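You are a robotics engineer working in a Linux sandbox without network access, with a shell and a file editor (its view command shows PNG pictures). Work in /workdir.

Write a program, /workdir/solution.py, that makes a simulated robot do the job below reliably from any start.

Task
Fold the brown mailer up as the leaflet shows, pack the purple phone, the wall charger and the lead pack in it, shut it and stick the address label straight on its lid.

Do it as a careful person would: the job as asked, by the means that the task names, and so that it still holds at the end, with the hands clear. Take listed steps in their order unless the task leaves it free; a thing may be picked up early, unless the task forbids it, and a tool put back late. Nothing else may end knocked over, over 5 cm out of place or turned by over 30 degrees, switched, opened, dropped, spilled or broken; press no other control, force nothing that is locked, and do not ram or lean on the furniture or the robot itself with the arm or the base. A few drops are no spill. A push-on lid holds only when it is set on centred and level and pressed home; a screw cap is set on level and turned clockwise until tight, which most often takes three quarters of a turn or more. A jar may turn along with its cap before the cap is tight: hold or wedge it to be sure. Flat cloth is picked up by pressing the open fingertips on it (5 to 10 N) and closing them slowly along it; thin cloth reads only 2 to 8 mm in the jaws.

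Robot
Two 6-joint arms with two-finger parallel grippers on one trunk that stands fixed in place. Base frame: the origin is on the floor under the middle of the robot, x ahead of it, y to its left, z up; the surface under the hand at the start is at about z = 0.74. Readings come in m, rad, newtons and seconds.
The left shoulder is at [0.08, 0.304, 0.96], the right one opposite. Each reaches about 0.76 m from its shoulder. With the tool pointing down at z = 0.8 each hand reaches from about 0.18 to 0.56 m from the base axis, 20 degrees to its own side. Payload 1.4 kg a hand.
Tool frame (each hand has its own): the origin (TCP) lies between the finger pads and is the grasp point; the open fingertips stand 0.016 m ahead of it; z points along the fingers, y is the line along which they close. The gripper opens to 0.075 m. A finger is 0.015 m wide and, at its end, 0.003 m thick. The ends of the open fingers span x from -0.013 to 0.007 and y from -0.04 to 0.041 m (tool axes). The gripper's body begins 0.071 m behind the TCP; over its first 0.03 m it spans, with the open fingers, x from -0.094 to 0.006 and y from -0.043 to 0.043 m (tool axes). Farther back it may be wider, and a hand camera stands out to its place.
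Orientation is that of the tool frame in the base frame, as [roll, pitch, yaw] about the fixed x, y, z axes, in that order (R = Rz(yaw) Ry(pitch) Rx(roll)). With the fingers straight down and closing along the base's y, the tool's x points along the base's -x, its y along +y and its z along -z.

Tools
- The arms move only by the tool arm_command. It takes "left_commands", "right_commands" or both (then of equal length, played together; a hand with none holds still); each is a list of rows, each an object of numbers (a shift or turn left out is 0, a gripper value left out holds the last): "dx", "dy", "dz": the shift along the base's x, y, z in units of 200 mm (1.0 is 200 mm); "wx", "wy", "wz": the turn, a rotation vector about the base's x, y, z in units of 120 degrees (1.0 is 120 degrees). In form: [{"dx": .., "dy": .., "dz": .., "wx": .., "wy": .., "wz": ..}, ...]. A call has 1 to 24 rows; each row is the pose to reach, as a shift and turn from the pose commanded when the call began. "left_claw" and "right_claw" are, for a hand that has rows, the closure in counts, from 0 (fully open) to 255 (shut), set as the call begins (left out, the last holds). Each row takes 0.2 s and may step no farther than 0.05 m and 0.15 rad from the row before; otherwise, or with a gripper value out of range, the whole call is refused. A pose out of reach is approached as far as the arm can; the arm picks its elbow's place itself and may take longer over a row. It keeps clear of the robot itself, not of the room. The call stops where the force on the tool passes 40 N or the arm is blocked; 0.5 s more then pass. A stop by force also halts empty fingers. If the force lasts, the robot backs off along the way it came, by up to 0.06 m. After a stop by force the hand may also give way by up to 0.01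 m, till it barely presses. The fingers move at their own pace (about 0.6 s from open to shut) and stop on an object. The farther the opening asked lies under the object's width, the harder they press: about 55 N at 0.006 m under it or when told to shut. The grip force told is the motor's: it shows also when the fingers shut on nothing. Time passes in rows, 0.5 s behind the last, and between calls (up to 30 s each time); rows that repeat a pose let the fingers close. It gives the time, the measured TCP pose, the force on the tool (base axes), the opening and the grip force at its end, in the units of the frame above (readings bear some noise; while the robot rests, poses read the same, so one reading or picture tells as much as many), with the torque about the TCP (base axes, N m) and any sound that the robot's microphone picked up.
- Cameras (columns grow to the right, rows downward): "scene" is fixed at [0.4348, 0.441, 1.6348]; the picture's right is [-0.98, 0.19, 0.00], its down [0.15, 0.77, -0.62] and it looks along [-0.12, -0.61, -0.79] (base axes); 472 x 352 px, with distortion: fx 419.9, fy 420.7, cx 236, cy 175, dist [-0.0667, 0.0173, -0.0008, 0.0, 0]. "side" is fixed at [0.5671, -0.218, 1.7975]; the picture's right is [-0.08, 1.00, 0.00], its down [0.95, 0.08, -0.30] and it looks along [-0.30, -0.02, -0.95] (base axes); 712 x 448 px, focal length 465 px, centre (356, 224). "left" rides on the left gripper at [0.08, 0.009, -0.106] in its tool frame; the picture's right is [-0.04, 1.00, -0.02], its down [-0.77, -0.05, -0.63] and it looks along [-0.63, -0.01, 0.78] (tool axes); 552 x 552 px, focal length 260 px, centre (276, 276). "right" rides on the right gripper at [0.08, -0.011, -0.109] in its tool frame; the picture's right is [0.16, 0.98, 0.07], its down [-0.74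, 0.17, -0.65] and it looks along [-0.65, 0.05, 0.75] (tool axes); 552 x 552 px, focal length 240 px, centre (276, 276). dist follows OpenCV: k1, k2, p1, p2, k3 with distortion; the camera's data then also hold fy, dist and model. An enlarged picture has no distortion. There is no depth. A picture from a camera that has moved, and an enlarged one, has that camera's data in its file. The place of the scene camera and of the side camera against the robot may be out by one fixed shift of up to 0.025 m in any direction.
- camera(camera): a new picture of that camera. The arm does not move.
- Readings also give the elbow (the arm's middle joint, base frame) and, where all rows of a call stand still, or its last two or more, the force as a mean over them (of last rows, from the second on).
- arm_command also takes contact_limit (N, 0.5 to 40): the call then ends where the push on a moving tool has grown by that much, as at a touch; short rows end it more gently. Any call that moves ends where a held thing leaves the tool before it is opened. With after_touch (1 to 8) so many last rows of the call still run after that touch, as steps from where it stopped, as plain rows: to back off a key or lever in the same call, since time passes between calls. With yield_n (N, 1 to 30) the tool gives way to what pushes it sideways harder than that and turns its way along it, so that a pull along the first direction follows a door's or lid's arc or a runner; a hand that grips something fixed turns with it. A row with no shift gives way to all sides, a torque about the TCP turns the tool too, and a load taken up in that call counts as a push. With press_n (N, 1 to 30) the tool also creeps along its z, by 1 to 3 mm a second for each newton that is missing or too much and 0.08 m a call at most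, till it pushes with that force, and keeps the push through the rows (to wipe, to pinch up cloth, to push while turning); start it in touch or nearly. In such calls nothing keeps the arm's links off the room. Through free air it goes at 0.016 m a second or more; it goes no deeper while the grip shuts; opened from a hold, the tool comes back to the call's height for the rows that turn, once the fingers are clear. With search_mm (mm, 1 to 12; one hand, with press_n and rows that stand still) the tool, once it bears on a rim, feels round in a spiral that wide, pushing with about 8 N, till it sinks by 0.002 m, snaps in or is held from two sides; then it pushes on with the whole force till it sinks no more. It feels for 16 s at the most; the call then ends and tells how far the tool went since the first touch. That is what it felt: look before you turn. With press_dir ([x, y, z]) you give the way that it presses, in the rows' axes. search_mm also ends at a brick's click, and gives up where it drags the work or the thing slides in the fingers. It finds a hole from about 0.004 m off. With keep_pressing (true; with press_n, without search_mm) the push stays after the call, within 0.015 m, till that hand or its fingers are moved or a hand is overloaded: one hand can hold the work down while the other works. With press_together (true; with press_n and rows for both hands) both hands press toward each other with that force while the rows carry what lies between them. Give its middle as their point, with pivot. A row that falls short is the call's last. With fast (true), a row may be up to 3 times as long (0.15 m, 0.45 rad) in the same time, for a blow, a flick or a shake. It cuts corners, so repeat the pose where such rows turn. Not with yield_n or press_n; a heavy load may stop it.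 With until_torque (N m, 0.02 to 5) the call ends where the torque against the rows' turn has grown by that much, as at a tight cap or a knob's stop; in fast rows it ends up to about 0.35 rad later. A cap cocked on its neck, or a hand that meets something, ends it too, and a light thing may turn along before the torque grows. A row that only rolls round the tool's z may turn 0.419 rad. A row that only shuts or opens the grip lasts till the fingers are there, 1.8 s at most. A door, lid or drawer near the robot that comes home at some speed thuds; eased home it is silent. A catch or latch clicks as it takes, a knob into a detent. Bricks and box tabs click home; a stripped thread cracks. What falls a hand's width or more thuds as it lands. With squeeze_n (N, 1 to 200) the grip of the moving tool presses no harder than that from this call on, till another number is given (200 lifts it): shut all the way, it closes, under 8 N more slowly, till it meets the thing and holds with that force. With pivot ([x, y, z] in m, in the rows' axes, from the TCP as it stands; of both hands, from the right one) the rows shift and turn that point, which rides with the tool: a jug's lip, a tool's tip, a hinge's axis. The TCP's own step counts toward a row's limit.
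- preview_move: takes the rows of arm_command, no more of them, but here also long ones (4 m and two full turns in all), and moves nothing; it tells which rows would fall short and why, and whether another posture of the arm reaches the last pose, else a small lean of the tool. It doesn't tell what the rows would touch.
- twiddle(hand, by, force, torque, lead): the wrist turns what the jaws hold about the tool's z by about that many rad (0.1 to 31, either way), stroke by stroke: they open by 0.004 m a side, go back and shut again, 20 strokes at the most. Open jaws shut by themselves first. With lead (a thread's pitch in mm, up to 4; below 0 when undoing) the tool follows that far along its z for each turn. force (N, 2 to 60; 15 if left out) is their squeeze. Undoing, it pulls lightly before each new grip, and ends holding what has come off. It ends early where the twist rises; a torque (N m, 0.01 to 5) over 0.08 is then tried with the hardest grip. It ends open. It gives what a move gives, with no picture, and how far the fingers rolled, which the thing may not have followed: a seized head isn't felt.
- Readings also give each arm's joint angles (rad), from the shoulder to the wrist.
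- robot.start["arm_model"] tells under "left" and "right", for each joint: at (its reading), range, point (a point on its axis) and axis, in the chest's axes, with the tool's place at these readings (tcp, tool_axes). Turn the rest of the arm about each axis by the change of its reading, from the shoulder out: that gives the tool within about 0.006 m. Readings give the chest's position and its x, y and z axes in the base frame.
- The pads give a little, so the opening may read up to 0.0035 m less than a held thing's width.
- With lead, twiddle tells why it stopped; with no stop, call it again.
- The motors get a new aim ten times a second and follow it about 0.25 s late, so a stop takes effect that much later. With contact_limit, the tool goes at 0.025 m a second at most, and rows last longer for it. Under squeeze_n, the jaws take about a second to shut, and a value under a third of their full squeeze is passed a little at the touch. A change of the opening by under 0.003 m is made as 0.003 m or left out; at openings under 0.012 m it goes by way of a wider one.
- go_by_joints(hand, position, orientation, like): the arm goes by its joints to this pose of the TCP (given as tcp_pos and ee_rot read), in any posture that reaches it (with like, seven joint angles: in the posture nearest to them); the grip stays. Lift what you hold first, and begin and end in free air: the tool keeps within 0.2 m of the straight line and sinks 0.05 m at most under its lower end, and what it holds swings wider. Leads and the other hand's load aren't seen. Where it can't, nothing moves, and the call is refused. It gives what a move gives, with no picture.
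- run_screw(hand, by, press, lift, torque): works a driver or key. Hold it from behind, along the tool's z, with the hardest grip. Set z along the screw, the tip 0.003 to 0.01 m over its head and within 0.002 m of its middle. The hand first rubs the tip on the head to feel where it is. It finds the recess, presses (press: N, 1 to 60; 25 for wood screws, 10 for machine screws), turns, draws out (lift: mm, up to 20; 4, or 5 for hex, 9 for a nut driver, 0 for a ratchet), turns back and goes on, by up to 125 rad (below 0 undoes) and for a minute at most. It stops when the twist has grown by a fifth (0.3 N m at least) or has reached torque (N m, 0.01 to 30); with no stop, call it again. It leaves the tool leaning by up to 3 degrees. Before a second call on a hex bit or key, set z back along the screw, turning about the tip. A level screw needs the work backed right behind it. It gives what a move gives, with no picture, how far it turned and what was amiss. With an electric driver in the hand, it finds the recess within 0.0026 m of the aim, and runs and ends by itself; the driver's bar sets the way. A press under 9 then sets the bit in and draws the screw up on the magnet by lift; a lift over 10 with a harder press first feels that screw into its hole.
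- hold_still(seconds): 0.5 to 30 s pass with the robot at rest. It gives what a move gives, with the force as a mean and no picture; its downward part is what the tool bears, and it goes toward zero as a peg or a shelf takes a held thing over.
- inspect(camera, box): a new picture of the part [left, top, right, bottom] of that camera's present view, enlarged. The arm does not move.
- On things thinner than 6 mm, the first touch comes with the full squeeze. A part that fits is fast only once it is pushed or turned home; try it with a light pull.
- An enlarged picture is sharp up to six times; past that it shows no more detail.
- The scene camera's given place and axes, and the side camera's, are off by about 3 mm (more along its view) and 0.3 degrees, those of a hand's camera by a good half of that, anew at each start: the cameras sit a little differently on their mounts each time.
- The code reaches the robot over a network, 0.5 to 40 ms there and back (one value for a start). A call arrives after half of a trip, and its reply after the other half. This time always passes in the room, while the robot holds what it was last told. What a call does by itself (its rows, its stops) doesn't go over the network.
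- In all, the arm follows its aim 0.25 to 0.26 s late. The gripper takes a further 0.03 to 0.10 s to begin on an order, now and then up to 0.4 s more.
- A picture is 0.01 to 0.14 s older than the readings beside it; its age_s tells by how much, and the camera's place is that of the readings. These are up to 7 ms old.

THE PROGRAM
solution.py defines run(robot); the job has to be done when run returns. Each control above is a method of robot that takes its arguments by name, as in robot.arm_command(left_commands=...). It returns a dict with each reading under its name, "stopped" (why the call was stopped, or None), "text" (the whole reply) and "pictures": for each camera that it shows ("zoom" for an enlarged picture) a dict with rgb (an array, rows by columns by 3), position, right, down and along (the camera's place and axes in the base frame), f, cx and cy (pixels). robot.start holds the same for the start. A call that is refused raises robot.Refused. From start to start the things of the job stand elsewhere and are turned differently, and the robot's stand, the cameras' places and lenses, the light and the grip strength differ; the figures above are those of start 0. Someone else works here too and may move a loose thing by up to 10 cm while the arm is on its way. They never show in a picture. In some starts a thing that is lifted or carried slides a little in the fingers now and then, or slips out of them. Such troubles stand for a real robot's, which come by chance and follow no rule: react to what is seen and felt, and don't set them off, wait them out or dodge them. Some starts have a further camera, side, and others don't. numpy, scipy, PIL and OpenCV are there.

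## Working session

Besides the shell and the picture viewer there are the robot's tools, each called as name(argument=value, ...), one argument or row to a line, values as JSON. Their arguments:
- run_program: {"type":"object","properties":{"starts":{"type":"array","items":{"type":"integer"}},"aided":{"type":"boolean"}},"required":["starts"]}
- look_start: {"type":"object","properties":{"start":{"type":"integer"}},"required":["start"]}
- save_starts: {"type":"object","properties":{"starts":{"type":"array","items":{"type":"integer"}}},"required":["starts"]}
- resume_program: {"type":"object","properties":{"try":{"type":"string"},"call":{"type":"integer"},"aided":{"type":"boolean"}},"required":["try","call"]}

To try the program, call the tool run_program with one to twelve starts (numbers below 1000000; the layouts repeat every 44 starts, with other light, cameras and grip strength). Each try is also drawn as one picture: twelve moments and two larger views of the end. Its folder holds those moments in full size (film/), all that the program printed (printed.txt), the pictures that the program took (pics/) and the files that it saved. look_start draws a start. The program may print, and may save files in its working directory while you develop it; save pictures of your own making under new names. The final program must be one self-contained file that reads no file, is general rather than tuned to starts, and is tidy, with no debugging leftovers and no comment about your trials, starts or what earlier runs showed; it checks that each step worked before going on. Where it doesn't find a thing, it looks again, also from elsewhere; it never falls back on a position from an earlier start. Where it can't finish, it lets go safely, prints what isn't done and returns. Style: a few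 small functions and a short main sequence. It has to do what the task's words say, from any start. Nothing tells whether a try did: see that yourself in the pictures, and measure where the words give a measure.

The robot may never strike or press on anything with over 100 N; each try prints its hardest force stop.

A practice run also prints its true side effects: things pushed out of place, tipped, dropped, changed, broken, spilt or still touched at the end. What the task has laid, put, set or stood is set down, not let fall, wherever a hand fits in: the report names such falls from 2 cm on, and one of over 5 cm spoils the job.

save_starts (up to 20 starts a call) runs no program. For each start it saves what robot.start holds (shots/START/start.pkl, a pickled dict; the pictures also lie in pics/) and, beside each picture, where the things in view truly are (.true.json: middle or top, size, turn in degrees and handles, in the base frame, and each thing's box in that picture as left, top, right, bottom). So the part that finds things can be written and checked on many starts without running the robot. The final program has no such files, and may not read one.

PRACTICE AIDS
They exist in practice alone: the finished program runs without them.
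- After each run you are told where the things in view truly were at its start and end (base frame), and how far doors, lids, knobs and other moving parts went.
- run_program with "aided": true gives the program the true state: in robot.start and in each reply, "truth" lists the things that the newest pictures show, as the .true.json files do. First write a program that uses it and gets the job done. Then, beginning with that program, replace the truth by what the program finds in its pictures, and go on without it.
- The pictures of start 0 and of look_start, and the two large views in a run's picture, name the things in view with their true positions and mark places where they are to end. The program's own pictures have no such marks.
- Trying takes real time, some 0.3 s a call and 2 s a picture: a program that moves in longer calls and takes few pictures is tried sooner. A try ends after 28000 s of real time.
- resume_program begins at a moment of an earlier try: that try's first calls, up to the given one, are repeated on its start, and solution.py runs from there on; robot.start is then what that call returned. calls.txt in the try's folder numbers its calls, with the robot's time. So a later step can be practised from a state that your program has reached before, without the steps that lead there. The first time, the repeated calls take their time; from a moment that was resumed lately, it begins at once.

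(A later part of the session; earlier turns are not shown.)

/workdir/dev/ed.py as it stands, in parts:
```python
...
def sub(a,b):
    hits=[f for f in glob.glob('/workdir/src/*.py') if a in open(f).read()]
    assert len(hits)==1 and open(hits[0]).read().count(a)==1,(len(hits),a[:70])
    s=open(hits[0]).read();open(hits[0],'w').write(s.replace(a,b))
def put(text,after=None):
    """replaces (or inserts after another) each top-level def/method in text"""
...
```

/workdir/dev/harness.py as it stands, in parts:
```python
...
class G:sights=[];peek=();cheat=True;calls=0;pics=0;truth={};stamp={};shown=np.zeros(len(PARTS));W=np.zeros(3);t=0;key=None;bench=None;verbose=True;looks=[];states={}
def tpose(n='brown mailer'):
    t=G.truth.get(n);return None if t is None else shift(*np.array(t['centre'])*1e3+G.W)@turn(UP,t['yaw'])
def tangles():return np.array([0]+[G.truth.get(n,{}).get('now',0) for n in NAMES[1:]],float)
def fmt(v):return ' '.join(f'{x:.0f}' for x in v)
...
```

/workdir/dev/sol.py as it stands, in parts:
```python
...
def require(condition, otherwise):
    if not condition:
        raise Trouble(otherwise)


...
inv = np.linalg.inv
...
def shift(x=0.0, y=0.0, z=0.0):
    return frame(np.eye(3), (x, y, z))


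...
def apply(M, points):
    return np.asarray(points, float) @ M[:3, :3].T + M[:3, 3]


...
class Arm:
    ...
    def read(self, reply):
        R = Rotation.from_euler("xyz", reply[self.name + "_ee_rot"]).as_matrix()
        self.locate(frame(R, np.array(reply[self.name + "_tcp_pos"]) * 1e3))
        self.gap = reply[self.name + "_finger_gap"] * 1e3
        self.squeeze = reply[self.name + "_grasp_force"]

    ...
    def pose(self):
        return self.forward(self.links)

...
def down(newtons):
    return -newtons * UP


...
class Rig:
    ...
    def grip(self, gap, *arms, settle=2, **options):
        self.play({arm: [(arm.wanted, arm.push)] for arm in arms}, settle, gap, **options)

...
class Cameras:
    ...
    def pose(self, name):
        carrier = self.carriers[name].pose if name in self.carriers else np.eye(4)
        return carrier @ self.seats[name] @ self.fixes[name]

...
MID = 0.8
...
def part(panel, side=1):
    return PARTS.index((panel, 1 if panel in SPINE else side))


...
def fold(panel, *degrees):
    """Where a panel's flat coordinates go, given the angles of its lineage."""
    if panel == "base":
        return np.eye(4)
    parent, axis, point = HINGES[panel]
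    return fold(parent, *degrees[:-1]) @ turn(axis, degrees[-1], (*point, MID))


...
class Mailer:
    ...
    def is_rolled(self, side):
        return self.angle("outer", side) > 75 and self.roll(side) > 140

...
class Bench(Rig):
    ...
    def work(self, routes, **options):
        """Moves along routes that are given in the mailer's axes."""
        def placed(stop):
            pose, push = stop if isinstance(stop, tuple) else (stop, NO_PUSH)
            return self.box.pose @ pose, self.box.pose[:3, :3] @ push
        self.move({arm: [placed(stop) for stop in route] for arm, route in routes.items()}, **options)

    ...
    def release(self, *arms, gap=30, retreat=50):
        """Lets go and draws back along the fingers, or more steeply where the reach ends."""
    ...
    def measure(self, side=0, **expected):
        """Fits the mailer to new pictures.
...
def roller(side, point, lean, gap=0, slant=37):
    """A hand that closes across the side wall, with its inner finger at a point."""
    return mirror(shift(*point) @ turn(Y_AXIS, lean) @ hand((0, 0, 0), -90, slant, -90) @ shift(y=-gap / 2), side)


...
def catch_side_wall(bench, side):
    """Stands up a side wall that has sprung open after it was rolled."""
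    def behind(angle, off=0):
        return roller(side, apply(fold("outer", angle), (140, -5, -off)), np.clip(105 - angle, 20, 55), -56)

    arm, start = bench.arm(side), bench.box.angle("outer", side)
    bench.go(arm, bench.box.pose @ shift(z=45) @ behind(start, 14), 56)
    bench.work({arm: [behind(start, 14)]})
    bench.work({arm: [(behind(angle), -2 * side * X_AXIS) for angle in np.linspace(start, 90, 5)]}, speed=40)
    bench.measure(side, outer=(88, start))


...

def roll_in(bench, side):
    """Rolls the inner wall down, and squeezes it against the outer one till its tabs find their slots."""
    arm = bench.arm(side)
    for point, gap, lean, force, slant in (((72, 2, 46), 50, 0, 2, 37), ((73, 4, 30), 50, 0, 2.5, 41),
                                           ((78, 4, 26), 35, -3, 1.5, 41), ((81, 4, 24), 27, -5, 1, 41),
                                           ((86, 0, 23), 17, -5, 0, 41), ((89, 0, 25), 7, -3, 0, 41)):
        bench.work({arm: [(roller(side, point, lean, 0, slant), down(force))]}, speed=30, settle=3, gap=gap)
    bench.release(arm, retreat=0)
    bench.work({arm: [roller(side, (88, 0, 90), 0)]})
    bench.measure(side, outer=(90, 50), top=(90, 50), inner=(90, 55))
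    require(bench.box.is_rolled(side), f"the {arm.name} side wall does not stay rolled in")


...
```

View /tmp/m.png

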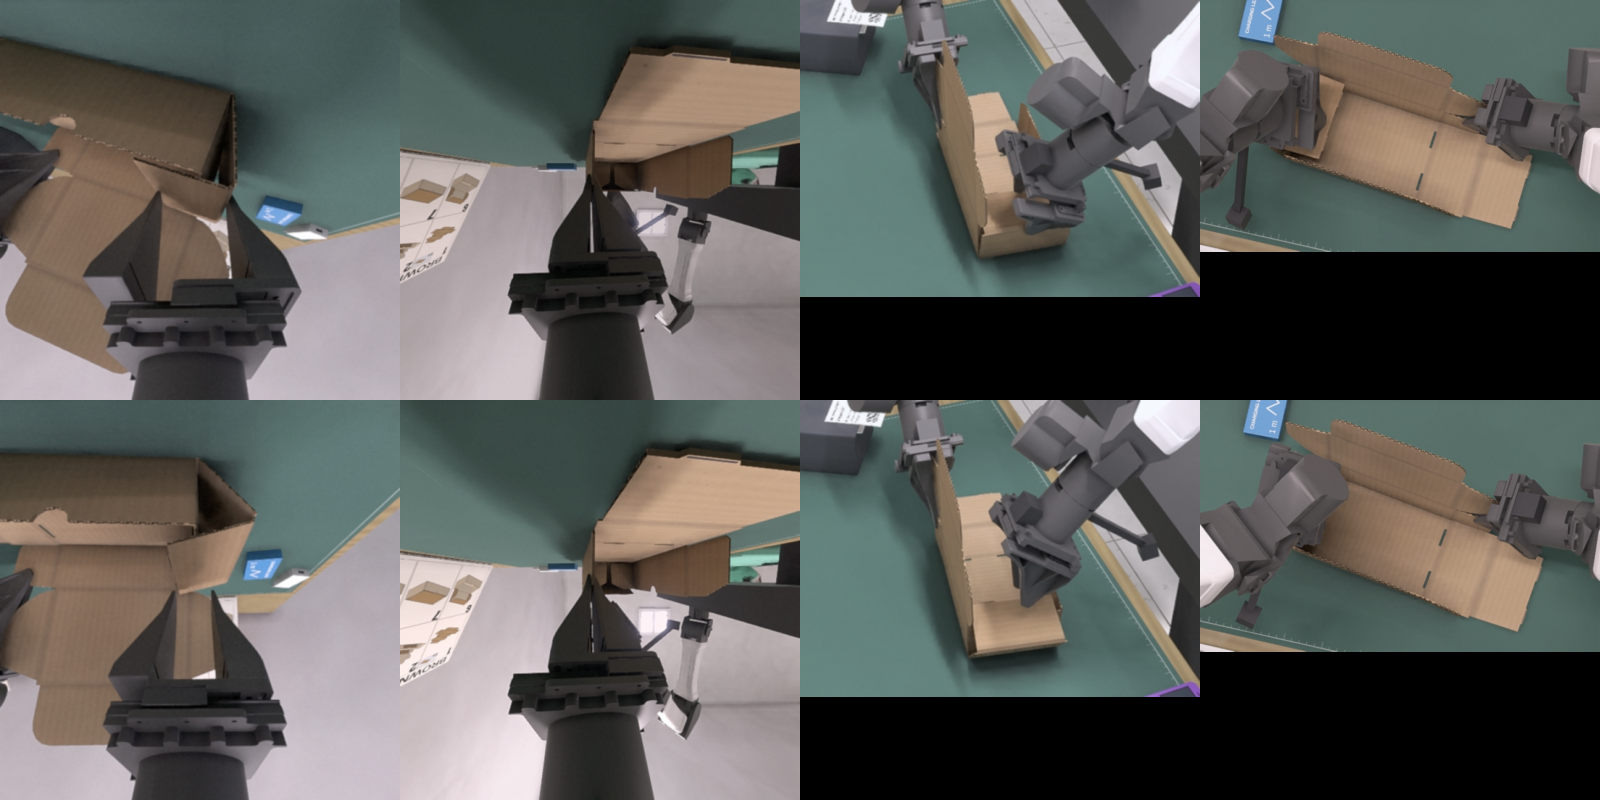

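```bash
cd /workdir && for r in 090_start47 090_start59 091_start49 095_start62 095_start71 095_start75; do echo "## $r"; grep -E 'roll_in|click' runs/$r/log.txt | head -$([ $r \< 095 ] && echo 22 || echo 10) | sed -E 's,^(#[0-9]+) [a-z_]*/roll_in,\1 ,; s/ +/ /g' | cut -c1-110; done
```

```text
## 090_start47
#338 6 [372 9 -92] F=86 lt=92 |l g50/0 f-1 0 -1 p-72 5 44
#339 6 [373 10 -92] lt=103 li=34 |l g35/0 f-1 0 -2 p-74 5 35
#340 6 li=51 |l g29/1 f0 1 -3 p-78 7 24
#342 6 lt=85 li=84 |l g17/3 f0 -1 0 p-84 7 24
#344 6 [373 9 -91] li=96 |l g8/1 f0 -1 2 p-89 7 25
#345 7 |l g8/1 f0 0 -1 p-89 7 25
#346 7 [373 10 -91] |l g29/0 f0 -1 1 p-88 8 25
#347 7 |l g29/0 f0 0 0 p-89 7 24
#348 8 [374 10 -91] |l g29/0 f0 -1 1 p-88 4 89
#352 9 LOOK39 [374 10 -91] : e0 -1 -1 lfe-5 lbe+5 lt+7 li-7 q0.72 ~B88
#353 12 |l g0/39 f0 0 -1 p-87 0 70
 ! heard: click, click
#354 13 lt=89 li=91 |l g0/40 f0 1 -8 p-88 -4 64
#355 14 |l g0/39 f0 -1 1 p-88 0 89
#409 6 [380 7 -89] rt=104 |r g50/0 f0 2 -3 p72 -5 43
#410 6 ri=33 |r g35/1 f-1 4 -7 p77 -3 37
#411 6 [380 8 -88] rt=94 ri=65 |r g29/0 f-1 1 -4 p85 -1 23
#413 6 rt=81 ri=89 |r g17/2 f0 -1 0 p89 0 24
#415 6 rt=85 ri=95 |r g8/1 f0 -2 2 p93 0 24
#416 7 |r g8/0 f0 -1 1 p92 0 24
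#417 7 |r g30/0 f0 0 -1 p92 0 24
#418 7 |r g30/0 f0 -1 1 p94 1 24
## 090_start59
#398 6 [352 47 -111] lt=94 |l g50/0 f-1 1 -3 p-72 -1 42
#399 6 [353 47 -111] lt=102 li=36 |l g35/1 f-1 3 -5 p-77 0 34
#400 6 [354 47 -112] li=51 |l g29/1 f-1 2 -3 p-80 0 23
#402 6 lt=86 li=84 |l g17/1 f0 -1 1 p-87 1 24
#403 6 lt=83 li=97 |l g7/1 f0 -1 2 p-91 1 24
#404 7 [355 47 -112] |l g7/0 f0 0 0 p-91 0 24
#405 7 |l g30/0 f0 0 0 p-90 1 24
#406 7 |l g30/0 f0 -1 1 p-91 1 24
#407 8 [355 47 -111] |l g30/0 f0 1 -1 p-92 0 90
#411 9 LOOK57 [355 47 -111] : e1 2 0 lfe-6 lbe+7 rt+4 q0.70 ~B90
#412 12 |l g0/46 f0 1 -2 p-92 1 73
 ! heard: click, click
#413 13 [354 47 -111] lt=88 li=91 |l g0/45 f0 2 -10 p-93 -4 63
#414 14 |l g0/45 f0 1 -1 p-92 0 90
#467 6 rfe=90 rt=104 |r g50/0 f1 0 0 p69 -2 42
#468 6 [354 159 -81] ri=31 |r g36/1 f0 1 -3 p72 -1 35
#469 6 ri=44 |r g28/3 f-1 3 -8 p78 2 34
#471 6 ri=61 |r g17/7 f-1 3 -7 p82 2 36
#473 6 [356 161 -81] rt=88 ri=93 |r g7/3 f0 0 -1 p86 4 34
#474 7 |r g7/3 f0 0 0 p86 4 34
#475 7 |r g30/0 f0 0 0 p86 4 35
#476 7 |r g30/0 f0 0 0 p86 5 35
## 091_start49
#330 6 [368 1 -100] F=87 lt=95 |l g50/0 f-1 -1 0 p-72 -2 42
#331 6 [369 2 -101] lt=104 li=31 |l g35/0 f0 1 -3 p-75 -2 36
#332 6 li=49 |l g29/1 f0 1 -2 p-80 0 24
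#334 6 lt=83 li=86 |l g16/4 f0 -3 4 p-88 1 24
#336 6 [369 1 -100] li=98 |l g7/1 f0 -2 2 p-91 -1 24
#337 7 [369 2 -100] |l g7/1 f0 -1 1 p-90 -1 24
#338 7 |l g30/0 f0 1 -1 p-90 0 24
#339 7 |l g30/0 f0 -1 2 p-92 -1 24
#340 8 [369 2 -99] |l g30/0 f0 0 -1 p-89 0 90
#344 9 LOOK40 [369 2 -99] : e-1 2 1 lbe+7 rt+4 lt+9 li-6 q0.79 ~B89 ri-6
#345 12 |l g0/37 f0 0 -1 p-90 -3 71
 ! heard: click, click
#346 13 lt=89 li=91 |l g0/37 f0 1 -8 p-92 -8 63
#347 14 |l g0/37 f0 0 0 p-89 -1 90
#400 6 rt=103 |r g50/0 f1 1 -2 p66 -5 43
#401 6 ri=31 |r g35/1 f0 1 -3 p71 -3 36
#402 6 ri=50 |r g29/1 f0 2 -6 p76 0 25
#404 6 [388 81 -91] rt=80 ri=90 |r g17/0 f0 0 -2 p83 1 25
#405 6 [387 81 -91] rt=86 ri=94 |r g8/1 f0 -1 1 p85 0 25
#406 7 |r g8/0 f0 0 0 p85 0 25
#407 7 |r g30/0 f0 -1 1 p85 1 26
#408 7 |r g30/0 f0 0 0 p85 1 26
## 095_start62
#408 6 lt=85 li=34 |l g50/0 f0 1 -2 p-71 5 44
#409 6 [352 -4 -94] lt=102 |l g35/1 f-1 2 -4 p-74 6 36
#410 6 li=50 |l g30/0 f-1 1 -2 p-77 8 24
#411 6 [352 -5 -94] lt=89 li=78 |l g17/3 f-1 -2 1 p-82 8 24
#413 6 [352 -6 -94] lt=82 li=98 |l g7/1 f-1 -1 2 p-87 7 24
#414 7 |l g7/1 f0 1 -1 p-87 7 24
#415 7 |l g30/0 f0 0 -1 p-86 6 25
#416 7 |l g30/0 f0 0 1 p-85 6 25
#417 8 |l g30/0 f0 -1 2 p-92 8 89
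#421 9 LOOK55 [352 -6 -94] : e3 -1 -1 lfe-5 lbe+6 rt+8 lt+5 q0.80 ~B92 L-2 ri-7
## 095_start71
#311 6 [371 -4 -91] lt=99 |l g50/0 f0 0 -2 p-74 1 43
#312 6 [372 -3 -91] lt=104 li=32 |l g35/0 f0 1 -3 p-75 3 36
#313 6 [374 -3 -92] li=42 |l g29/2 f1 5 -10 p-80 4 34
#315 6 [378 -4 -92] lt=81 li=84 |l g17/1 f0 0 -3 p-85 4 36
#317 6 lt=73 li=104 |l g8/4 f1 1 -4 p-88 5 36
#318 7 |l g8/3 f0 0 0 p-89 5 36
#319 7 [379 -4 -92] li=78 |l g30/0 f0 0 -1 p-86 6 39
#320 7 |l g30/0 f0 0 0 p-85 6 39
#321 8 [378 -5 -91] lbe=86 lo=52 lt=56 li=56 |l g30/0 f0 -1 1 p-91 -3 89
#325 9 LOOK39 [378 -5 -91] : e-0 1 0 lfe-8 lbe+8 lt-15 li+15 q0.78 ~B88
## 095_start75
#348 6 [356 1 -92] lt=72 li=47 |l g50/1 f0 1 -4 p-71 2 44
#349 6 li=66 |l g35/0 f0 2 -4 p-75 3 37
#350 6 li=83 |l g29/0 f0 1 -3 p-80 5 24
#351 6 [355 1 -92] li=100 |l g17/0 f0 -1 1 p-87 8 23
#352 6 [354 2 -92] li=109 |l g7/3 f0 -1 2 p-89 7 24
#353 7 |l g7/2 f0 0 0 p-89 6 23
#354 7 li=94 |l g30/0 f0 0 -1 p-88 7 24
#355 7 |l g30/0 f0 0 0 p-87 7 24
#356 8 [353 2 -92] lt=57 li=61 |l g30/0 f0 0 0 p-88 5 88
#360 9 LOOK41 [353 2 -92] : e0 1 1 lfe-4 lt+20 li-22 q0.75 ~B92
```

```bash
cd /workdir && ./py - <<'E'
from ed import *
put('''def roll_in(bench, side):
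    """Rolls the inner wall down against the outer one, and strokes it downward so that its tabs find their slots."""
    arm = bench.arm(side)
    for point, gap, lean, force in (((72, 2, 46), 50, 0, 2), ((73, 6, 31), 50, 0, 2.5), ((78, 7, 27), 35, -3, 1.5),
                                    ((81, 7, 25), 27, -5, 1), ((86, 4, 24), 17, -5, 0), ((89, 4, 26), 7, -3, 0),
                                    ((89, 7, 22), 7, -3, 1.5), ((86, 7, 20), 13, -3, 1.5)):
        bench.work({arm: [(roller(side, point, lean, 0, 41), down(force))]}, speed=30, settle=3, gap=gap)
    bench.release(arm, retreat=0)
    bench.work({arm: [roller(side, (88, 0, 90), 0)]})
    bench.measure(side, outer=(90, 50), top=(90, 50), inner=(90, 55))
    require(bench.box.is_rolled(side), f"the {arm.name} side wall does not stay rolled in")
''')
sub("bench.box.pose @ shift(z=45) @ behind(start, 14)","bench.box.pose @ shift(30 * side, 0, 35) @ behind(start, 14)")
E
./do "fold_left_side;fold_right_side"
```

```text
(no output)
```

resume_program(
  try="097_start70",
  call=425,
  aided=true,
)

```text
start 70: the program ran to its end; ended at 626 s after 66 calls; force stops 0; side effects: mailer right back ear is still touched; picture: runs/098_start70/film.png
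truly, at the start (base frame, m): brown mailer middle [0.325, -0.051, 0.743], turned -93.0 degrees; purple phone middle [0.26, 0.248, 0.749], turned 94.0 degrees; brown mailer inside top [0.329, -0.051, 0.744], turned -93.0 degrees; wall charger middle [0.575, 0.251, 0.75], turned -18.0 degrees; lead pack middle [0.497, 0.163, 0.75], turned 13.0 degrees; address label middle [0.472, -0.366, 0.817], turned -116.0 degrees; brown mailer right outer wall middle [0.319, -0.173, 0.743], turned to -0.0 degrees (shut 90.0, open 0.0); brown mailer front wall middle [0.239, -0.046, 0.743], turned to 0.0 degrees (shut 90.0, open 0.0); brown mailer right front ear middle [0.234, -0.16, 0.743], turned to -0.0 degrees (shut 90.0, open 0.0); brown mailer right wall top middle [0.318, -0.206, 0.743], turned to 0.0 degrees (shut 90.0, open 0.0); brown mailer back wall middle [0.412, -0.055, 0.743], turned to -0.0 degrees (shut 90.0, open 0.0); brown mailer right back ear middle [0.405, -0.168, 0.743], turned to 0.0 degrees (shut 90.0, open 0.0); brown mailer right inner wall middle [0.316, -0.239, 0.743], turned to 0.0 degrees (shut 90.0, open 0.0); brown mailer left outer wall middle [0.332, 0.071, 0.743], turned to -0.0 degrees (shut 90.0, open 0.0); brown mailer left front ear middle [0.246, 0.066, 0.743], turned to -0.0 degrees (shut 90.0, open 0.0); brown mailer lid middle [0.498, -0.06, 0.743], turned to -0.0 degrees (shut 90.0, open 0.0)
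truly, at the end (base frame, m): brown mailer middle [0.38, 0.007, 0.744], turned -98.0 degrees; purple phone middle [0.26, 0.248, 0.749], turned 94.0 degrees; brown mailer inside top [0.384, 0.006, 0.745], turned -98.0 degrees; wall charger middle [0.575, 0.251, 0.75], turned -18.0 degrees; lead pack middle [0.508, 0.186, 0.75], turned 2.0 degrees; address label middle [0.472, -0.366, 0.817], turned -116.0 degrees; brown mailer right back ear middle [0.422, -0.114, 0.772], turned to -2.1 degrees (shut 90.0, open 0.0); brown mailer left inner wall middle [0.393, 0.104, 0.806], turned to 62.0 degrees (shut 90.0, open 0.0); brown mailer left wall top middle [0.397, 0.134, 0.796], turned to 50.6 degrees (shut 90.0, open 0.0); brown mailer right lid wing middle [0.427, -0.108, 0.861], turned to -1.1 degrees (shut 90.0, open 0.0); brown mailer left front ear middle [0.358, 0.099, 0.776], turned to 87.5 degrees (shut 90.0, open 0.0); brown mailer right outer wall middle [0.363, -0.114, 0.743], turned to 0.6 degrees (shut 90.0, open 0.0); brown mailer right wall top middle [0.359, -0.147, 0.743], turned to 0.8 degrees (shut 90.0, open 0.0); brown mailer left outer wall middle [0.394, 0.115, 0.769], turned to 51.6 degrees (shut 90.0, open 0.0); brown mailer left lid wing middle [0.455, 0.102, 0.863], turned to -1.2 degrees (shut 90.0, open 0.0); brown mailer left back ear middle [0.424, 0.091, 0.775], turned to 85.8 degrees (shut 90.0, open 0.0)
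truly, parts that move: brown mailer right outer wall turns from 90 (shut) to 0 (open) degrees: -0 at the start, -0 to 0.7 on the way, 0.6 at the end; brown mailer front wall turns from 90 (shut) to 0 (open) degrees: 0 at the start, 0 to 87.9 on the way, 85.8 at the end; brown mailer right front ear turns from 90 (shut) to 0 (open) degrees: -0 at the start, -3.6 to -0 on the way, -3.5 at the end; brown mailer right wall top turns from 90 (shut) to 0 (open) degrees: 0 at the start, 0 to 0.9 on the way, 0.8 at the end; brown mailer back wall turns from 90 (shut) to 0 (open) degrees: -0 at the start, -0 to 86.2 on the way, 79.6 at the end; brown mailer right back ear turns from 90 (shut) to 0 (open) degrees: 0 at the start, -10.3 to 0.5 on the way, -2.1 at the end; brown mailer right inner wall turns from 90 (shut) to 0 (open) degrees: 0 at the start, 0 to 1 on the way, 0.9 at the end; brown mailer left outer wall turns from 90 (shut) to 0 (open) degrees: -0 at the start, -0 to 91.3 on the way, 51.6 at the end
```

```bash
cd /workdir; ./last && ./last 70 420 640 | grep -E 'roll_in|catch|hold_back_9|click'
```

```text
## 098_start70: 
NEAR 454 hold_back/take_back_3 4
TROUBLE 487 the left side wall does not stay rolled in
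#440 catch_side7 [382 -0 -91] |l g55/0 f-2 -1 1 p-113 -8 51
#441 catch_side8 lfe=97 lbe=93 lo=91 |l g55/1 f2 1 -1 p-65 -9 58
#445 catch_side9 LOOK2 [382 -0 -91] : e-1 -0 1 lfe+4 lbe-8 lt-7 li+7 q0.74 ~
#465 hold_back_9 LOOK5 [374 10 -95] : e-0 -0 0 lbe-5 rt+4 lt-7 li+7 q0.65 ~B90
#470 hold_back_9 LOOK6 [374 10 -95] : e-0 -0 0 lfe-7 lbe-5 lt-7 li+7 q0.71 ~B90
#475 hold_back_9 LOOK7 [373 9 -95] : e0 0 0 lbe-7 rt+5 lt-7 li+7 q0.72 ~B88
#476 roll_in6 [372 8 -94] lo=84 li=75 |l g50/0 f-1 1 -2 p-73 -2 42
#477 roll_in6 [374 9 -95] lo=87 lt=57 li=84 |l g50/0 f-1 0 1 p-75 -3 25
#478 roll_in6 [376 10 -97] lt=67 |l g36/0 f0 1 -1 p-77 -5 23
#479 roll_in6 [376 9 -97] lt=76 |l g27/0 f0 2 -3 p-83 -6 21
#480 roll_in6 [378 9 -98] lo=90 li=94 |l g15/1 f0 -1 2 p-86 -5 23
#481 roll_in6 [377 7 -97] lt=70 li=110 |l g6/32 f-1 -1 2 p-89 -5 24
#482 roll_in6 [378 7 -97] |l g6/33 f-1 0 -1 p-89 -4 22
#483 roll_in6 [379 7 -98] lt=75 li=99 |l g13/0 f0 1 -1 p-87 -7 18
#484 roll_in7 |l g13/1 f0 -1 1 p-88 -7 17
#485 roll_in7 [379 8 -98] li=88 |l g30/0 f0 1 -2 p-83 -7 18
#486 roll_in7 |l g30/0 f0 0 0 p-83 -6 18
#487 roll_in8 lo=52 lt=51 li=62 |l g30/0 f0 0 0 p-87 -10 89
#491 roll_in9 LOOK8 [379 8 -98] : e-1 0 1 lfe-8 rt+6 li-4 q0.77 ~B87
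```

```bash
cd /workdir && ls steps dev | head -80 | tr '\n' ' '; cat >> dev/harness.py <<'E'
def EXP(b,name):
    exec(open(f'/workdir/dev/{name}.py').read(),{**globals(),**vars(sol),'bench':b,'G':G})
sol.EXP=EXP
def wall(side):
    a=tangles();o,t,i=(a[part(p,side)] for p in('outer','top','inner'));P=apply(fold('inner',o,t,i),(219.4,0,MID))
    return f"o{o:.1f} t{t:.1f} i{i:.1f} tab {P[0]:.1f} {P[2]:.1f} fe{a[part('front_ear',side)]:.1f} be{a[part('back_ear',side)]:.1f}"
E
cat > dev/x1.py <<'E'
side=-1;arm=bench.arm(side)
catch_side_wall(bench,side)
G.verbose=False
def st(point,gap,lean,force,**k):
    bench.work({arm: [(roller(side, point, lean, 0, 41), down(force))]}, speed=30, settle=3, gap=gap,**k)
    print('X',G.calls,point,gap,lean,force,'|',wall(side),f"g{arm.gap:.1f}/{arm.squeeze:.0f} f{fmt(bench.box.pose[:3,:3].T@arm.force)} p{fmt(apply(inv(tpose()),arm.pose[:3,3]))}")
for s in (((72, 2, 46), 50, 0, 2), ((73, 6, 34), 50, 0, 2), ((78, 7, 30), 35, -3, 1.5),((81, 7, 29), 27, -5, 1), ((85, 7, 28), 19, -5, 1), ((87, 7, 27), 15, -5, 1),((88, 7, 26), 12, -5, 1),((89, 7, 25), 8.5, -5, 1),((89, 7, 23), 8.5, -5, 1),((89, 7, 23), 8.5, -10, 1),((89, 7, 23), 8.5, 3, 1),((89, 7, 21), 5, -3, 1),((89, 7, 21), 5, -3, 5),((89, 7, 21), 5, -3, 1),((88, 7, 21), 13, -3, 1),((80, 7, 21), 30, -3, 0)):st(*s)
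bench.measure()
E
./do "EXP 'x1'"
```

```text
steps  dev: __pycache__ ang.py clear.py clr.py core.py dbg.py dry.py dry2.py ed.py evaltrack.py fake.py flatfit.py harness.py kin.py lab.py lab2.py lay2.py layouts.py mailer.py main1.py maps.py mats.pkl mont.py optsweep.py ov.py precal.pkl precal.py reach.py retrack.py see.py seel.py shape.py shotsurvey.py sol.py spots.py steps.py steps_063.py util.py 
```

resume_program(
  try="098_start70",
  call=487,
  aided=true,
)

```text
start 70: the program ran to its end; ended at 667 s after 29 calls; force stops 0; side effects: mailer right back ear is still touched; mailer right dust is still touched; picture: runs/099_start70/film.png
truly, at the start (base frame, m): brown mailer middle [0.325, -0.051, 0.743], turned -93.0 degrees; purple phone middle [0.26, 0.248, 0.749], turned 94.0 degrees; brown mailer inside top [0.329, -0.051, 0.744], turned -93.0 degrees; wall charger middle [0.575, 0.251, 0.75], turned -18.0 degrees; lead pack middle [0.497, 0.163, 0.75], turned 13.0 degrees; address label middle [0.472, -0.366, 0.817], turned -116.0 degrees; brown mailer right outer wall middle [0.319, -0.173, 0.743], turned to -0.0 degrees (shut 90.0, open 0.0); brown mailer front wall middle [0.239, -0.046, 0.743], turned to 0.0 degrees (shut 90.0, open 0.0); brown mailer right front ear middle [0.234, -0.16, 0.743], turned to -0.0 degrees (shut 90.0, open 0.0); brown mailer right wall top middle [0.318, -0.206, 0.743], turned to 0.0 degrees (shut 90.0, open 0.0); brown mailer back wall middle [0.412, -0.055, 0.743], turned to -0.0 degrees (shut 90.0, open 0.0); brown mailer right back ear middle [0.405, -0.168, 0.743], turned to 0.0 degrees (shut 90.0, open 0.0); brown mailer right inner wall middle [0.316, -0.239, 0.743], turned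 to 0.0 degrees (shut 90.0, open 0.0); brown mailer left outer wall middle [0.332, 0.071, 0.743], turned to -0.0 degrees (shut 90.0, open 0.0); brown mailer left front ear middle [0.246, 0.066, 0.743], turned to -0.0 degrees (shut 90.0, open 0.0); brown mailer lid middle [0.498, -0.06, 0.743], turned to -0.0 degrees (shut 90.0, open 0.0)
truly, at the end (base frame, m): brown mailer middle [0.385, 0.003, 0.744], turned -99.0 degrees; purple phone middle [0.26, 0.248, 0.749], turned 94.0 degrees; brown mailer inside top [0.389, 0.002, 0.745], turned -99.0 degrees; wall charger middle [0.575, 0.251, 0.75], turned -18.0 degrees; lead pack middle [0.508, 0.186, 0.75], turned 2.0 degrees; address label middle [0.472, -0.366, 0.817], turned -116.0 degrees; brown mailer left inner wall middle [0.398, 0.088, 0.777], turned to 100.0 degrees (shut 90.0, open 0.0); brown mailer left outer wall middle [0.398, 0.093, 0.776], turned to 89.6 degrees (shut 90.0, open 0.0); brown mailer left front ear middle [0.365, 0.095, 0.776], turned to 89.5 degrees (shut 90.0, open 0.0); brown mailer right back ear middle [0.425, -0.118, 0.772], turned to -2.4 degrees (shut 90.0, open 0.0); brown mailer left wall top middle [0.398, 0.09, 0.807], turned to 79.3 degrees (shut 90.0, open 0.0); brown mailer right lid wing middle [0.43, -0.112, 0.861], turned to -1.1 degrees (shut 90.0, open 0.0); brown mailer right outer wall middle [0.366, -0.117, 0.743], turned to 0.7 degrees (shut 90.0, open 0.0); brown mailer right wall top middle [0.361, -0.15, 0.743], turned to 0.8 degrees (shut 90.0, open 0.0); brown mailer front wall middle [0.327, 0.012, 0.774], turned to 85.6 degrees (shut 90.0, open 0.0); brown mailer right inner wall middle [0.356, -0.183, 0.744], turned to 0.9 degrees (shut 90.0, open 0.0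)
truly, parts that move: brown mailer right outer wall turns from 90 (shut) to 0 (open) degrees: -0 at the start, -0 to 0.7 on the way, 0.7 at the end; brown mailer front wall turns from 90 (shut) to 0 (open) degrees: 0 at the start, 0 to 87.9 on the way, 85.6 at the end; brown mailer right front ear turns from 90 (shut) to 0 (open) degrees: -0 at the start, -3.5 to -0 on the way, -3.5 at the end; brown mailer right wall top turns from 90 (shut) to 0 (open) degrees: 0 at the start, 0 to 0.9 on the way, 0.8 at the end; brown mailer back wall turns from 90 (shut) to 0 (open) degrees: -0 at the start, -0 to 82 on the way, 79.6 at the end; brown mailer right back ear turns from 90 (shut) to 0 (open) degrees: 0 at the start, -5.3 to 0.5 on the way, -2.4 at the end; brown mailer right inner wall turns from 90 (shut) to 0 (open) degrees: 0 at the start, 0 to 0.9 on the way, 0.9 at the end; brown mailer left outer wall turns from 90 (shut) to 0 (open) degrees: -0 at the start, -0 to 90.7 on the way, 89.6 at the end
```

```bash
cd /workdir; ./last; grep -E 'click|LOOK' runs/099*/log.txt
```

```text
## 099_start70: EXP#512 
X 496 (72, 2, 46) 50 0 2 | o84.7 t56.3 i70.6 tab 40.1 33.2 fe88.8 be89.0 g50.2/1 f-0 2 -3 p-72 -8 40
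X 497 (73, 6, 34) 50 0 2 | o86.8 t55.8 i83.5 tab 47.5 21.1 fe89.1 be89.2 g50.2/0 f-0 0 0 p-75 -7 27
X 498 (78, 7, 30) 35 -3 1.5 | o87.9 t64.5 i84.5 tab 55.0 13.2 fe89.3 be89.3 g35.0/0 f-0 2 -2 p-76 -7 24
X 499 (81, 7, 29) 27 -5 1 | o89.0 t71.5 i86.5 tab 63.2 7.5 fe89.4 be89.4 g27.1/0 f-0 1 -1 p-81 -7 24
X 500 (85, 7, 28) 19 -5 1 | o89.9 t76.9 i90.7 tab 72.8 3.5 fe89.5 be89.5 g18.2/0 f-0 -0 0 p-84 -6 23
X 501 (87, 7, 27) 15 -5 1 | o90.4 t76.0 i97.6 tab 79.2 2.4 fe89.9 be89.9 g13.5/1 f0 0 -1 p-86 -5 24
X 502 (88, 7, 26) 12 -5 1 | o89.5 t72.7 i102.6 tab 81.2 2.7 fe89.5 be89.5 g12.5/0 f-0 -1 1 p-88 -7 23
X 503 (89, 7, 25) 8.5 -5 1 | o90.4 t72.0 i108.2 tab 86.4 2.4 fe90.0 be90.0 g7.9/4 f-0 -0 1 p-89 -7 24
X 504 (89, 7, 23) 8.5 -5 1 | o90.4 t72.1 i108.1 tab 86.4 2.4 fe90.0 be90.0 g7.9/4 f-0 0 -0 p-89 -7 23
X 505 (89, 7, 23) 8.5 -10 1 | o90.4 t77.5 i102.8 tab 86.4 2.0 fe90.0 be90.0 g8.9/31 f-1 -1 3 p-90 -6 23
X 507 (89, 7, 23) 8.5 3 1 | o89.7 t75.4 i104.1 tab 85.6 2.2 fe89.5 be89.5 g8.3/2 f0 1 -2 p-88 -7 20
X 508 (89, 7, 21) 5 -3 1 | o90.4 t79.3 i101.1 tab 86.5 1.8 fe90.0 be90.0 g6.3/14 f-0 3 -4 p-88 -7 20
X 509 (89, 7, 21) 5 -3 5 | o90.4 t79.6 i100.8 tab 86.5 1.8 fe90.0 be90.0 g6.3/14 f0 3 -9 p-88 -8 20
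X 510 (89, 7, 21) 5 -3 1 | o90.4 t79.6 i100.7 tab 86.4 1.8 fe90.0 be90.0 g6.3/14 f0 3 -6 p-88 -7 20
X 511 (88, 7, 21) 13 -3 1 | o89.6 t79.3 i100.0 tab 85.3 1.9 fe89.5 be89.5 g13.5/0 f0 3 -5 p-88 -7 20
X 512 (80, 7, 21) 30 -3 0 | o89.6 t79.3 i100.0 tab 85.3 1.9 fe89.5 be89.5 g30.4/0 f0 4 -5 p-80 -7 20
#495 /catch_side9 LOOK0 [377 7 -97] : e-0 0 0 lfe-9 lbe-8 rt+6 lt+4 li-5 q0.72 ~B88
#516  LOOK1 [384 4 -99] : e-1 0 1 lfe-9 lbe-9 rt+6 lt-27 li-25 q0.71 ~B87
```

```bash
cd /workdir && cat > dev/x1.py <<'E'
side=-1;arm=bench.arm(side)
catch_side_wall(bench,side)
G.verbose=False
def st(point,gap,lean,force,sq=None):
    bench.work({arm: [(roller(side, point, lean, 0, 41), down(force))]}, speed=30, settle=7 if sq else 3, gap=gap,**(dict(squeeze_n=sq) if sq else {}))
    print('X',G.calls,point,gap,lean,force,sq,'|',wall(side)[:-14],f"g{arm.gap:.1f}/{arm.squeeze:.0f} f{fmt(bench.box.pose[:3,:3].T@arm.force)} p{fmt(apply(inv(tpose()),arm.pose[:3,3]))}")
for s in (((72, 0, 46), 50, 0, 2), ((73, 0, 34), 50, 0, 2), ((78, 0, 30), 35, -3, 1.5),((81, 0, 29), 27, -5, 1), ((86, 0, 28), 17, -5, 0), ((89, 0, 30), 9, -3, 0),((89, 0, 30), 0, -3, 0,4),((89, 0, 27), None, -3, 3),((89, 0, 25), None, -3, 5),((89, 0, 25), None, -3, 7),((89, 0, 25), None, -3, 0),((89, 0, 34), None, -3, -3),((89, 0, 30), None, -3, 0),((89, 0, 25), None, -7, 5),((89, 0, 25), 13, -3, 1,200),((80, 0, 25), 30, -3, 0)):st(*s)
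bench.measure()
E
./do "EXP 'x1'"
```

```text
(no output)
```

resume_program(
  try="098_start70",
  call=487,
  aided=true,
)

```text
start 70: the program ran to its end; ended at 667 s after 28 calls; force stops 0; side effects: mailer right back ear is still touched; mailer left side is still touched; picture: runs/100_start70/film.png
truly, at the start (base frame, m): brown mailer middle [0.325, -0.051, 0.743], turned -93.0 degrees; purple phone middle [0.26, 0.248, 0.749], turned 94.0 degrees; brown mailer inside top [0.329, -0.051, 0.744], turned -93.0 degrees; wall charger middle [0.575, 0.251, 0.75], turned -18.0 degrees; lead pack middle [0.497, 0.163, 0.75], turned 13.0 degrees; address label middle [0.472, -0.366, 0.817], turned -116.0 degrees; brown mailer right outer wall middle [0.319, -0.173, 0.743], turned to -0.0 degrees (shut 90.0, open 0.0); brown mailer front wall middle [0.239, -0.046, 0.743], turned to 0.0 degrees (shut 90.0, open 0.0); brown mailer right front ear middle [0.234, -0.16, 0.743], turned to -0.0 degrees (shut 90.0, open 0.0); brown mailer right wall top middle [0.318, -0.206, 0.743], turned to 0.0 degrees (shut 90.0, open 0.0); brown mailer back wall middle [0.412, -0.055, 0.743], turned to -0.0 degrees (shut 90.0, open 0.0); brown mailer right back ear middle [0.405, -0.168, 0.743], turned to 0.0 degrees (shut 90.0, open 0.0); brown mailer right inner wall middle [0.316, -0.239, 0.743], turned to 0.0 degrees (shut 90.0, open 0.0); brown mailer left outer wall middle [0.332, 0.071, 0.743], turned to -0.0 degrees (shut 90.0, open 0.0); brown mailer left front ear middle [0.246, 0.066, 0.743], turned to -0.0 degrees (shut 90.0, open 0.0); brown mailer lid middle [0.498, -0.06, 0.743], turned to -0.0 degrees (shut 90.0, open 0.0)
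truly, at the end (base frame, m): brown mailer middle [0.38, 0.007, 0.744], turned -99.0 degrees; purple phone middle [0.26, 0.248, 0.749], turned 94.0 degrees; brown mailer inside top [0.384, 0.007, 0.745], turned -99.0 degrees; wall charger middle [0.575, 0.251, 0.75], turned -18.0 degrees; lead pack middle [0.508, 0.186, 0.75], turned 2.0 degrees; address label middle [0.472, -0.366, 0.817], turned -116.0 degrees; brown mailer left front ear middle [0.359, 0.1, 0.777], turned to 89.8 degrees (shut 90.0, open 0.0); brown mailer left inner wall middle [0.393, 0.092, 0.777], turned to 100.1 degrees (shut 90.0, open 0.0); brown mailer right back ear middle [0.421, -0.114, 0.772], turned to -3.1 degrees (shut 90.0, open 0.0); brown mailer left outer wall middle [0.394, 0.097, 0.776], turned to 89.6 degrees (shut 90.0, open 0.0); brown mailer left wall top middle [0.393, 0.094, 0.807], turned to 79.2 degrees (shut 90.0, open 0.0); brown mailer right lid wing middle [0.427, -0.108, 0.86], turned to -1.4 degrees (shut 90.0, open 0.0); brown mailer right outer wall middle [0.362, -0.113, 0.743], turned to 0.7 degrees (shut 90.0, open 0.0); brown mailer right wall top middle [0.357, -0.146, 0.743], turned to 0.8 degrees (shut 90.0, open 0.0); brown mailer front wall middle [0.321, 0.016, 0.774], turned to 83.2 degrees (shut 90.0, open 0.0); brown mailer right inner wall middle [0.352, -0.179, 0.744], turned to 0.9 degrees (shut 90.0, open 0.0)
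truly, parts that move: brown mailer right outer wall turns from 90 (shut) to 0 (open) degrees: -0 at the start, -0 to 0.8 on the way, 0.7 at the end; brown mailer front wall turns from 90 (shut) to 0 (open) degrees: 0 at the start, 0 to 85.7 on the way, 83.2 at the end; brown mailer right front ear turns from 90 (shut) to 0 (open) degrees: -0 at the start, -0 to -0 on the way, -0 at the end; brown mailer right wall top turns from 90 (shut) to 0 (open) degrees: 0 at the start, 0 to 0.8 on the way, 0.8 at the end; brown mailer back wall turns from 90 (shut) to 0 (open) degrees: -0 at the start, -0 to -0 on the way, -0 at the end; brown mailer right back ear turns from 90 (shut) to 0 (open) degrees: 0 at the start, -3.3 to 0 on the way, -3.1 at the end; brown mailer right inner wall turns from 90 (shut) to 0 (open) degrees: 0 at the start, 0 to 0.9 on the way, 0.9 at the end; brown mailer left outer wall turns from 90 (shut) to 0 (open) degrees: -0 at the start, -0 to 90.4 on the way, 89.6 at the end
```

```bash
cd /workdir; ./last; grep -E 'click|LOOK' runs/100*/log.txt
```

```text
## 100_start70: EXP#511 
X 496 (72, 0, 46) 50 0 2 None | o84.6 t55.8 i71.1 tab 40.1 33.3 g50.2/0 f-0 3 -4 p-72 -10 41
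X 497 (73, 0, 34) 50 0 2 None | o86.3 t54.9 i81.0 tab 45.2 24.1 g50.2/0 f-1 1 -1 p-72 -8 28
X 498 (78, 0, 30) 35 -3 1.5 None | o88.0 t66.0 i83.8 tab 55.7 12.5 g35.0/0 f-1 1 -1 p-77 -8 25
X 499 (81, 0, 29) 27 -5 1 None | o88.6 t71.9 i86.3 tab 63.4 7.6 g27.1/0 f-1 1 -1 p-80 -8 24
X 500 (86, 0, 28) 17 -5 0 None | o89.2 t76.6 i92.7 tab 74.7 3.4 g17.2/0 f0 -0 1 p-86 -8 25
X 501 (89, 0, 30) 9 -3 0 None | o89.7 t72.2 i105.7 tab 84.0 2.5 g8.6/1 f-1 -1 2 p-88 -8 26
X 502 (89, 0, 30) 0 -3 0 4 | o90.4 t71.9 i108.3 tab 86.4 2.4 g6.3/8 f-0 0 1 p-88 -8 27
X 503 (89, 0, 27) None -3 3 None | o90.4 t71.9 i108.3 tab 86.4 2.4 g6.3/8 f-0 0 -3 p-88 -8 26
X 504 (89, 0, 25) None -3 5 None | o90.4 t72.3 i107.9 tab 86.4 2.4 g6.3/8 f-0 0 -5 p-90 -8 26
X 505 (89, 0, 25) None -3 7 None | o90.4 t73.1 i107.1 tab 86.4 2.3 g6.6/7 f-0 1 -7 p-88 -9 24
X 506 (89, 0, 25) None -3 0 None | o90.4 t73.2 i107.0 tab 86.4 2.3 g6.6/7 f-0 0 -0 p-90 -7 25
X 507 (89, 0, 34) None -3 -3 None | o90.4 t73.7 i106.5 tab 86.4 2.3 g6.6/6 f0 1 3 p-88 -7 27
X 508 (89, 0, 30) None -3 0 None | o90.4 t73.9 i106.4 tab 86.5 2.3 g6.6/7 f0 3 -4 p-86 -8 27
X 509 (89, 0, 25) None -7 5 None | o90.4 t79.3 i101.0 tab 86.4 1.8 g8.9/7 f0 2 -8 p-89 -10 25
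X 510 (89, 0, 25) 13 -3 1 200 | o89.6 t79.2 i100.1 tab 85.3 1.9 g12.9/0 f-0 1 -1 p-87 -12 19
X 511 (80, 0, 25) 30 -3 0 None | o89.6 t79.2 i100.1 tab 85.3 1.9 g29.7/0 f0 4 -5 p-77 -11 23
#495 /catch_side9 LOOK0 [377 7 -97] lbe=90 : e-0 0 1 lfe-6 lbe-8 rt+7 lt+7 ri-4 li-8 q0.70 ~B88
#515  LOOK1 [379 8 -99] : e-1 0 1 lfe-11 lbe-10 rt+6 lt-22 li-27 q0.68 ~B86
```

```bash
cd /workdir && ./py - <<'E'
from ed import *
put('''def roll_in(bench, side):
    """Rolls the inner wall down, pinches it to the outer one and rocks it till its tabs find their slots."""
    def stop(point, lean, force):
        return {arm: [(roller(side, point, lean, 0, 41), down(force))]}

    arm = bench.arm(side)
    for gap, *pose in ((50, (72, 2, 46), 0, 2), (50, (73, 5, 31), 0, 2.5), (35, (78, 5, 28), -3, 1.5),
                       (27, (81, 5, 26), -5, 1), (17, (86, 2, 25), -5, 0), (9, (89, 2, 27), -3, 0)):
        bench.work(stop(*pose), speed=30, settle=3, gap=gap)
    bench.grip(0, arm, settle=7, squeeze_n=4)
    bench.work(stop((89, 2, 25), -8, 5), speed=30, settle=3)
    bench.work(stop((88, 2, 26), -3, 1), speed=30, settle=3, gap=13, squeeze_n=200)
    bench.release(arm, retreat=0)
    bench.work({arm: [roller(side, (88, 0, 90), 0)]})
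    bench.measure(side, outer=(90, 50), top=(90, 50), inner=(90, 55))
    require(bench.box.is_rolled(side), f"the {arm.name} side wall does not stay rolled in")
''')
E
./do "JOBS"
```

```text
(no output)
```

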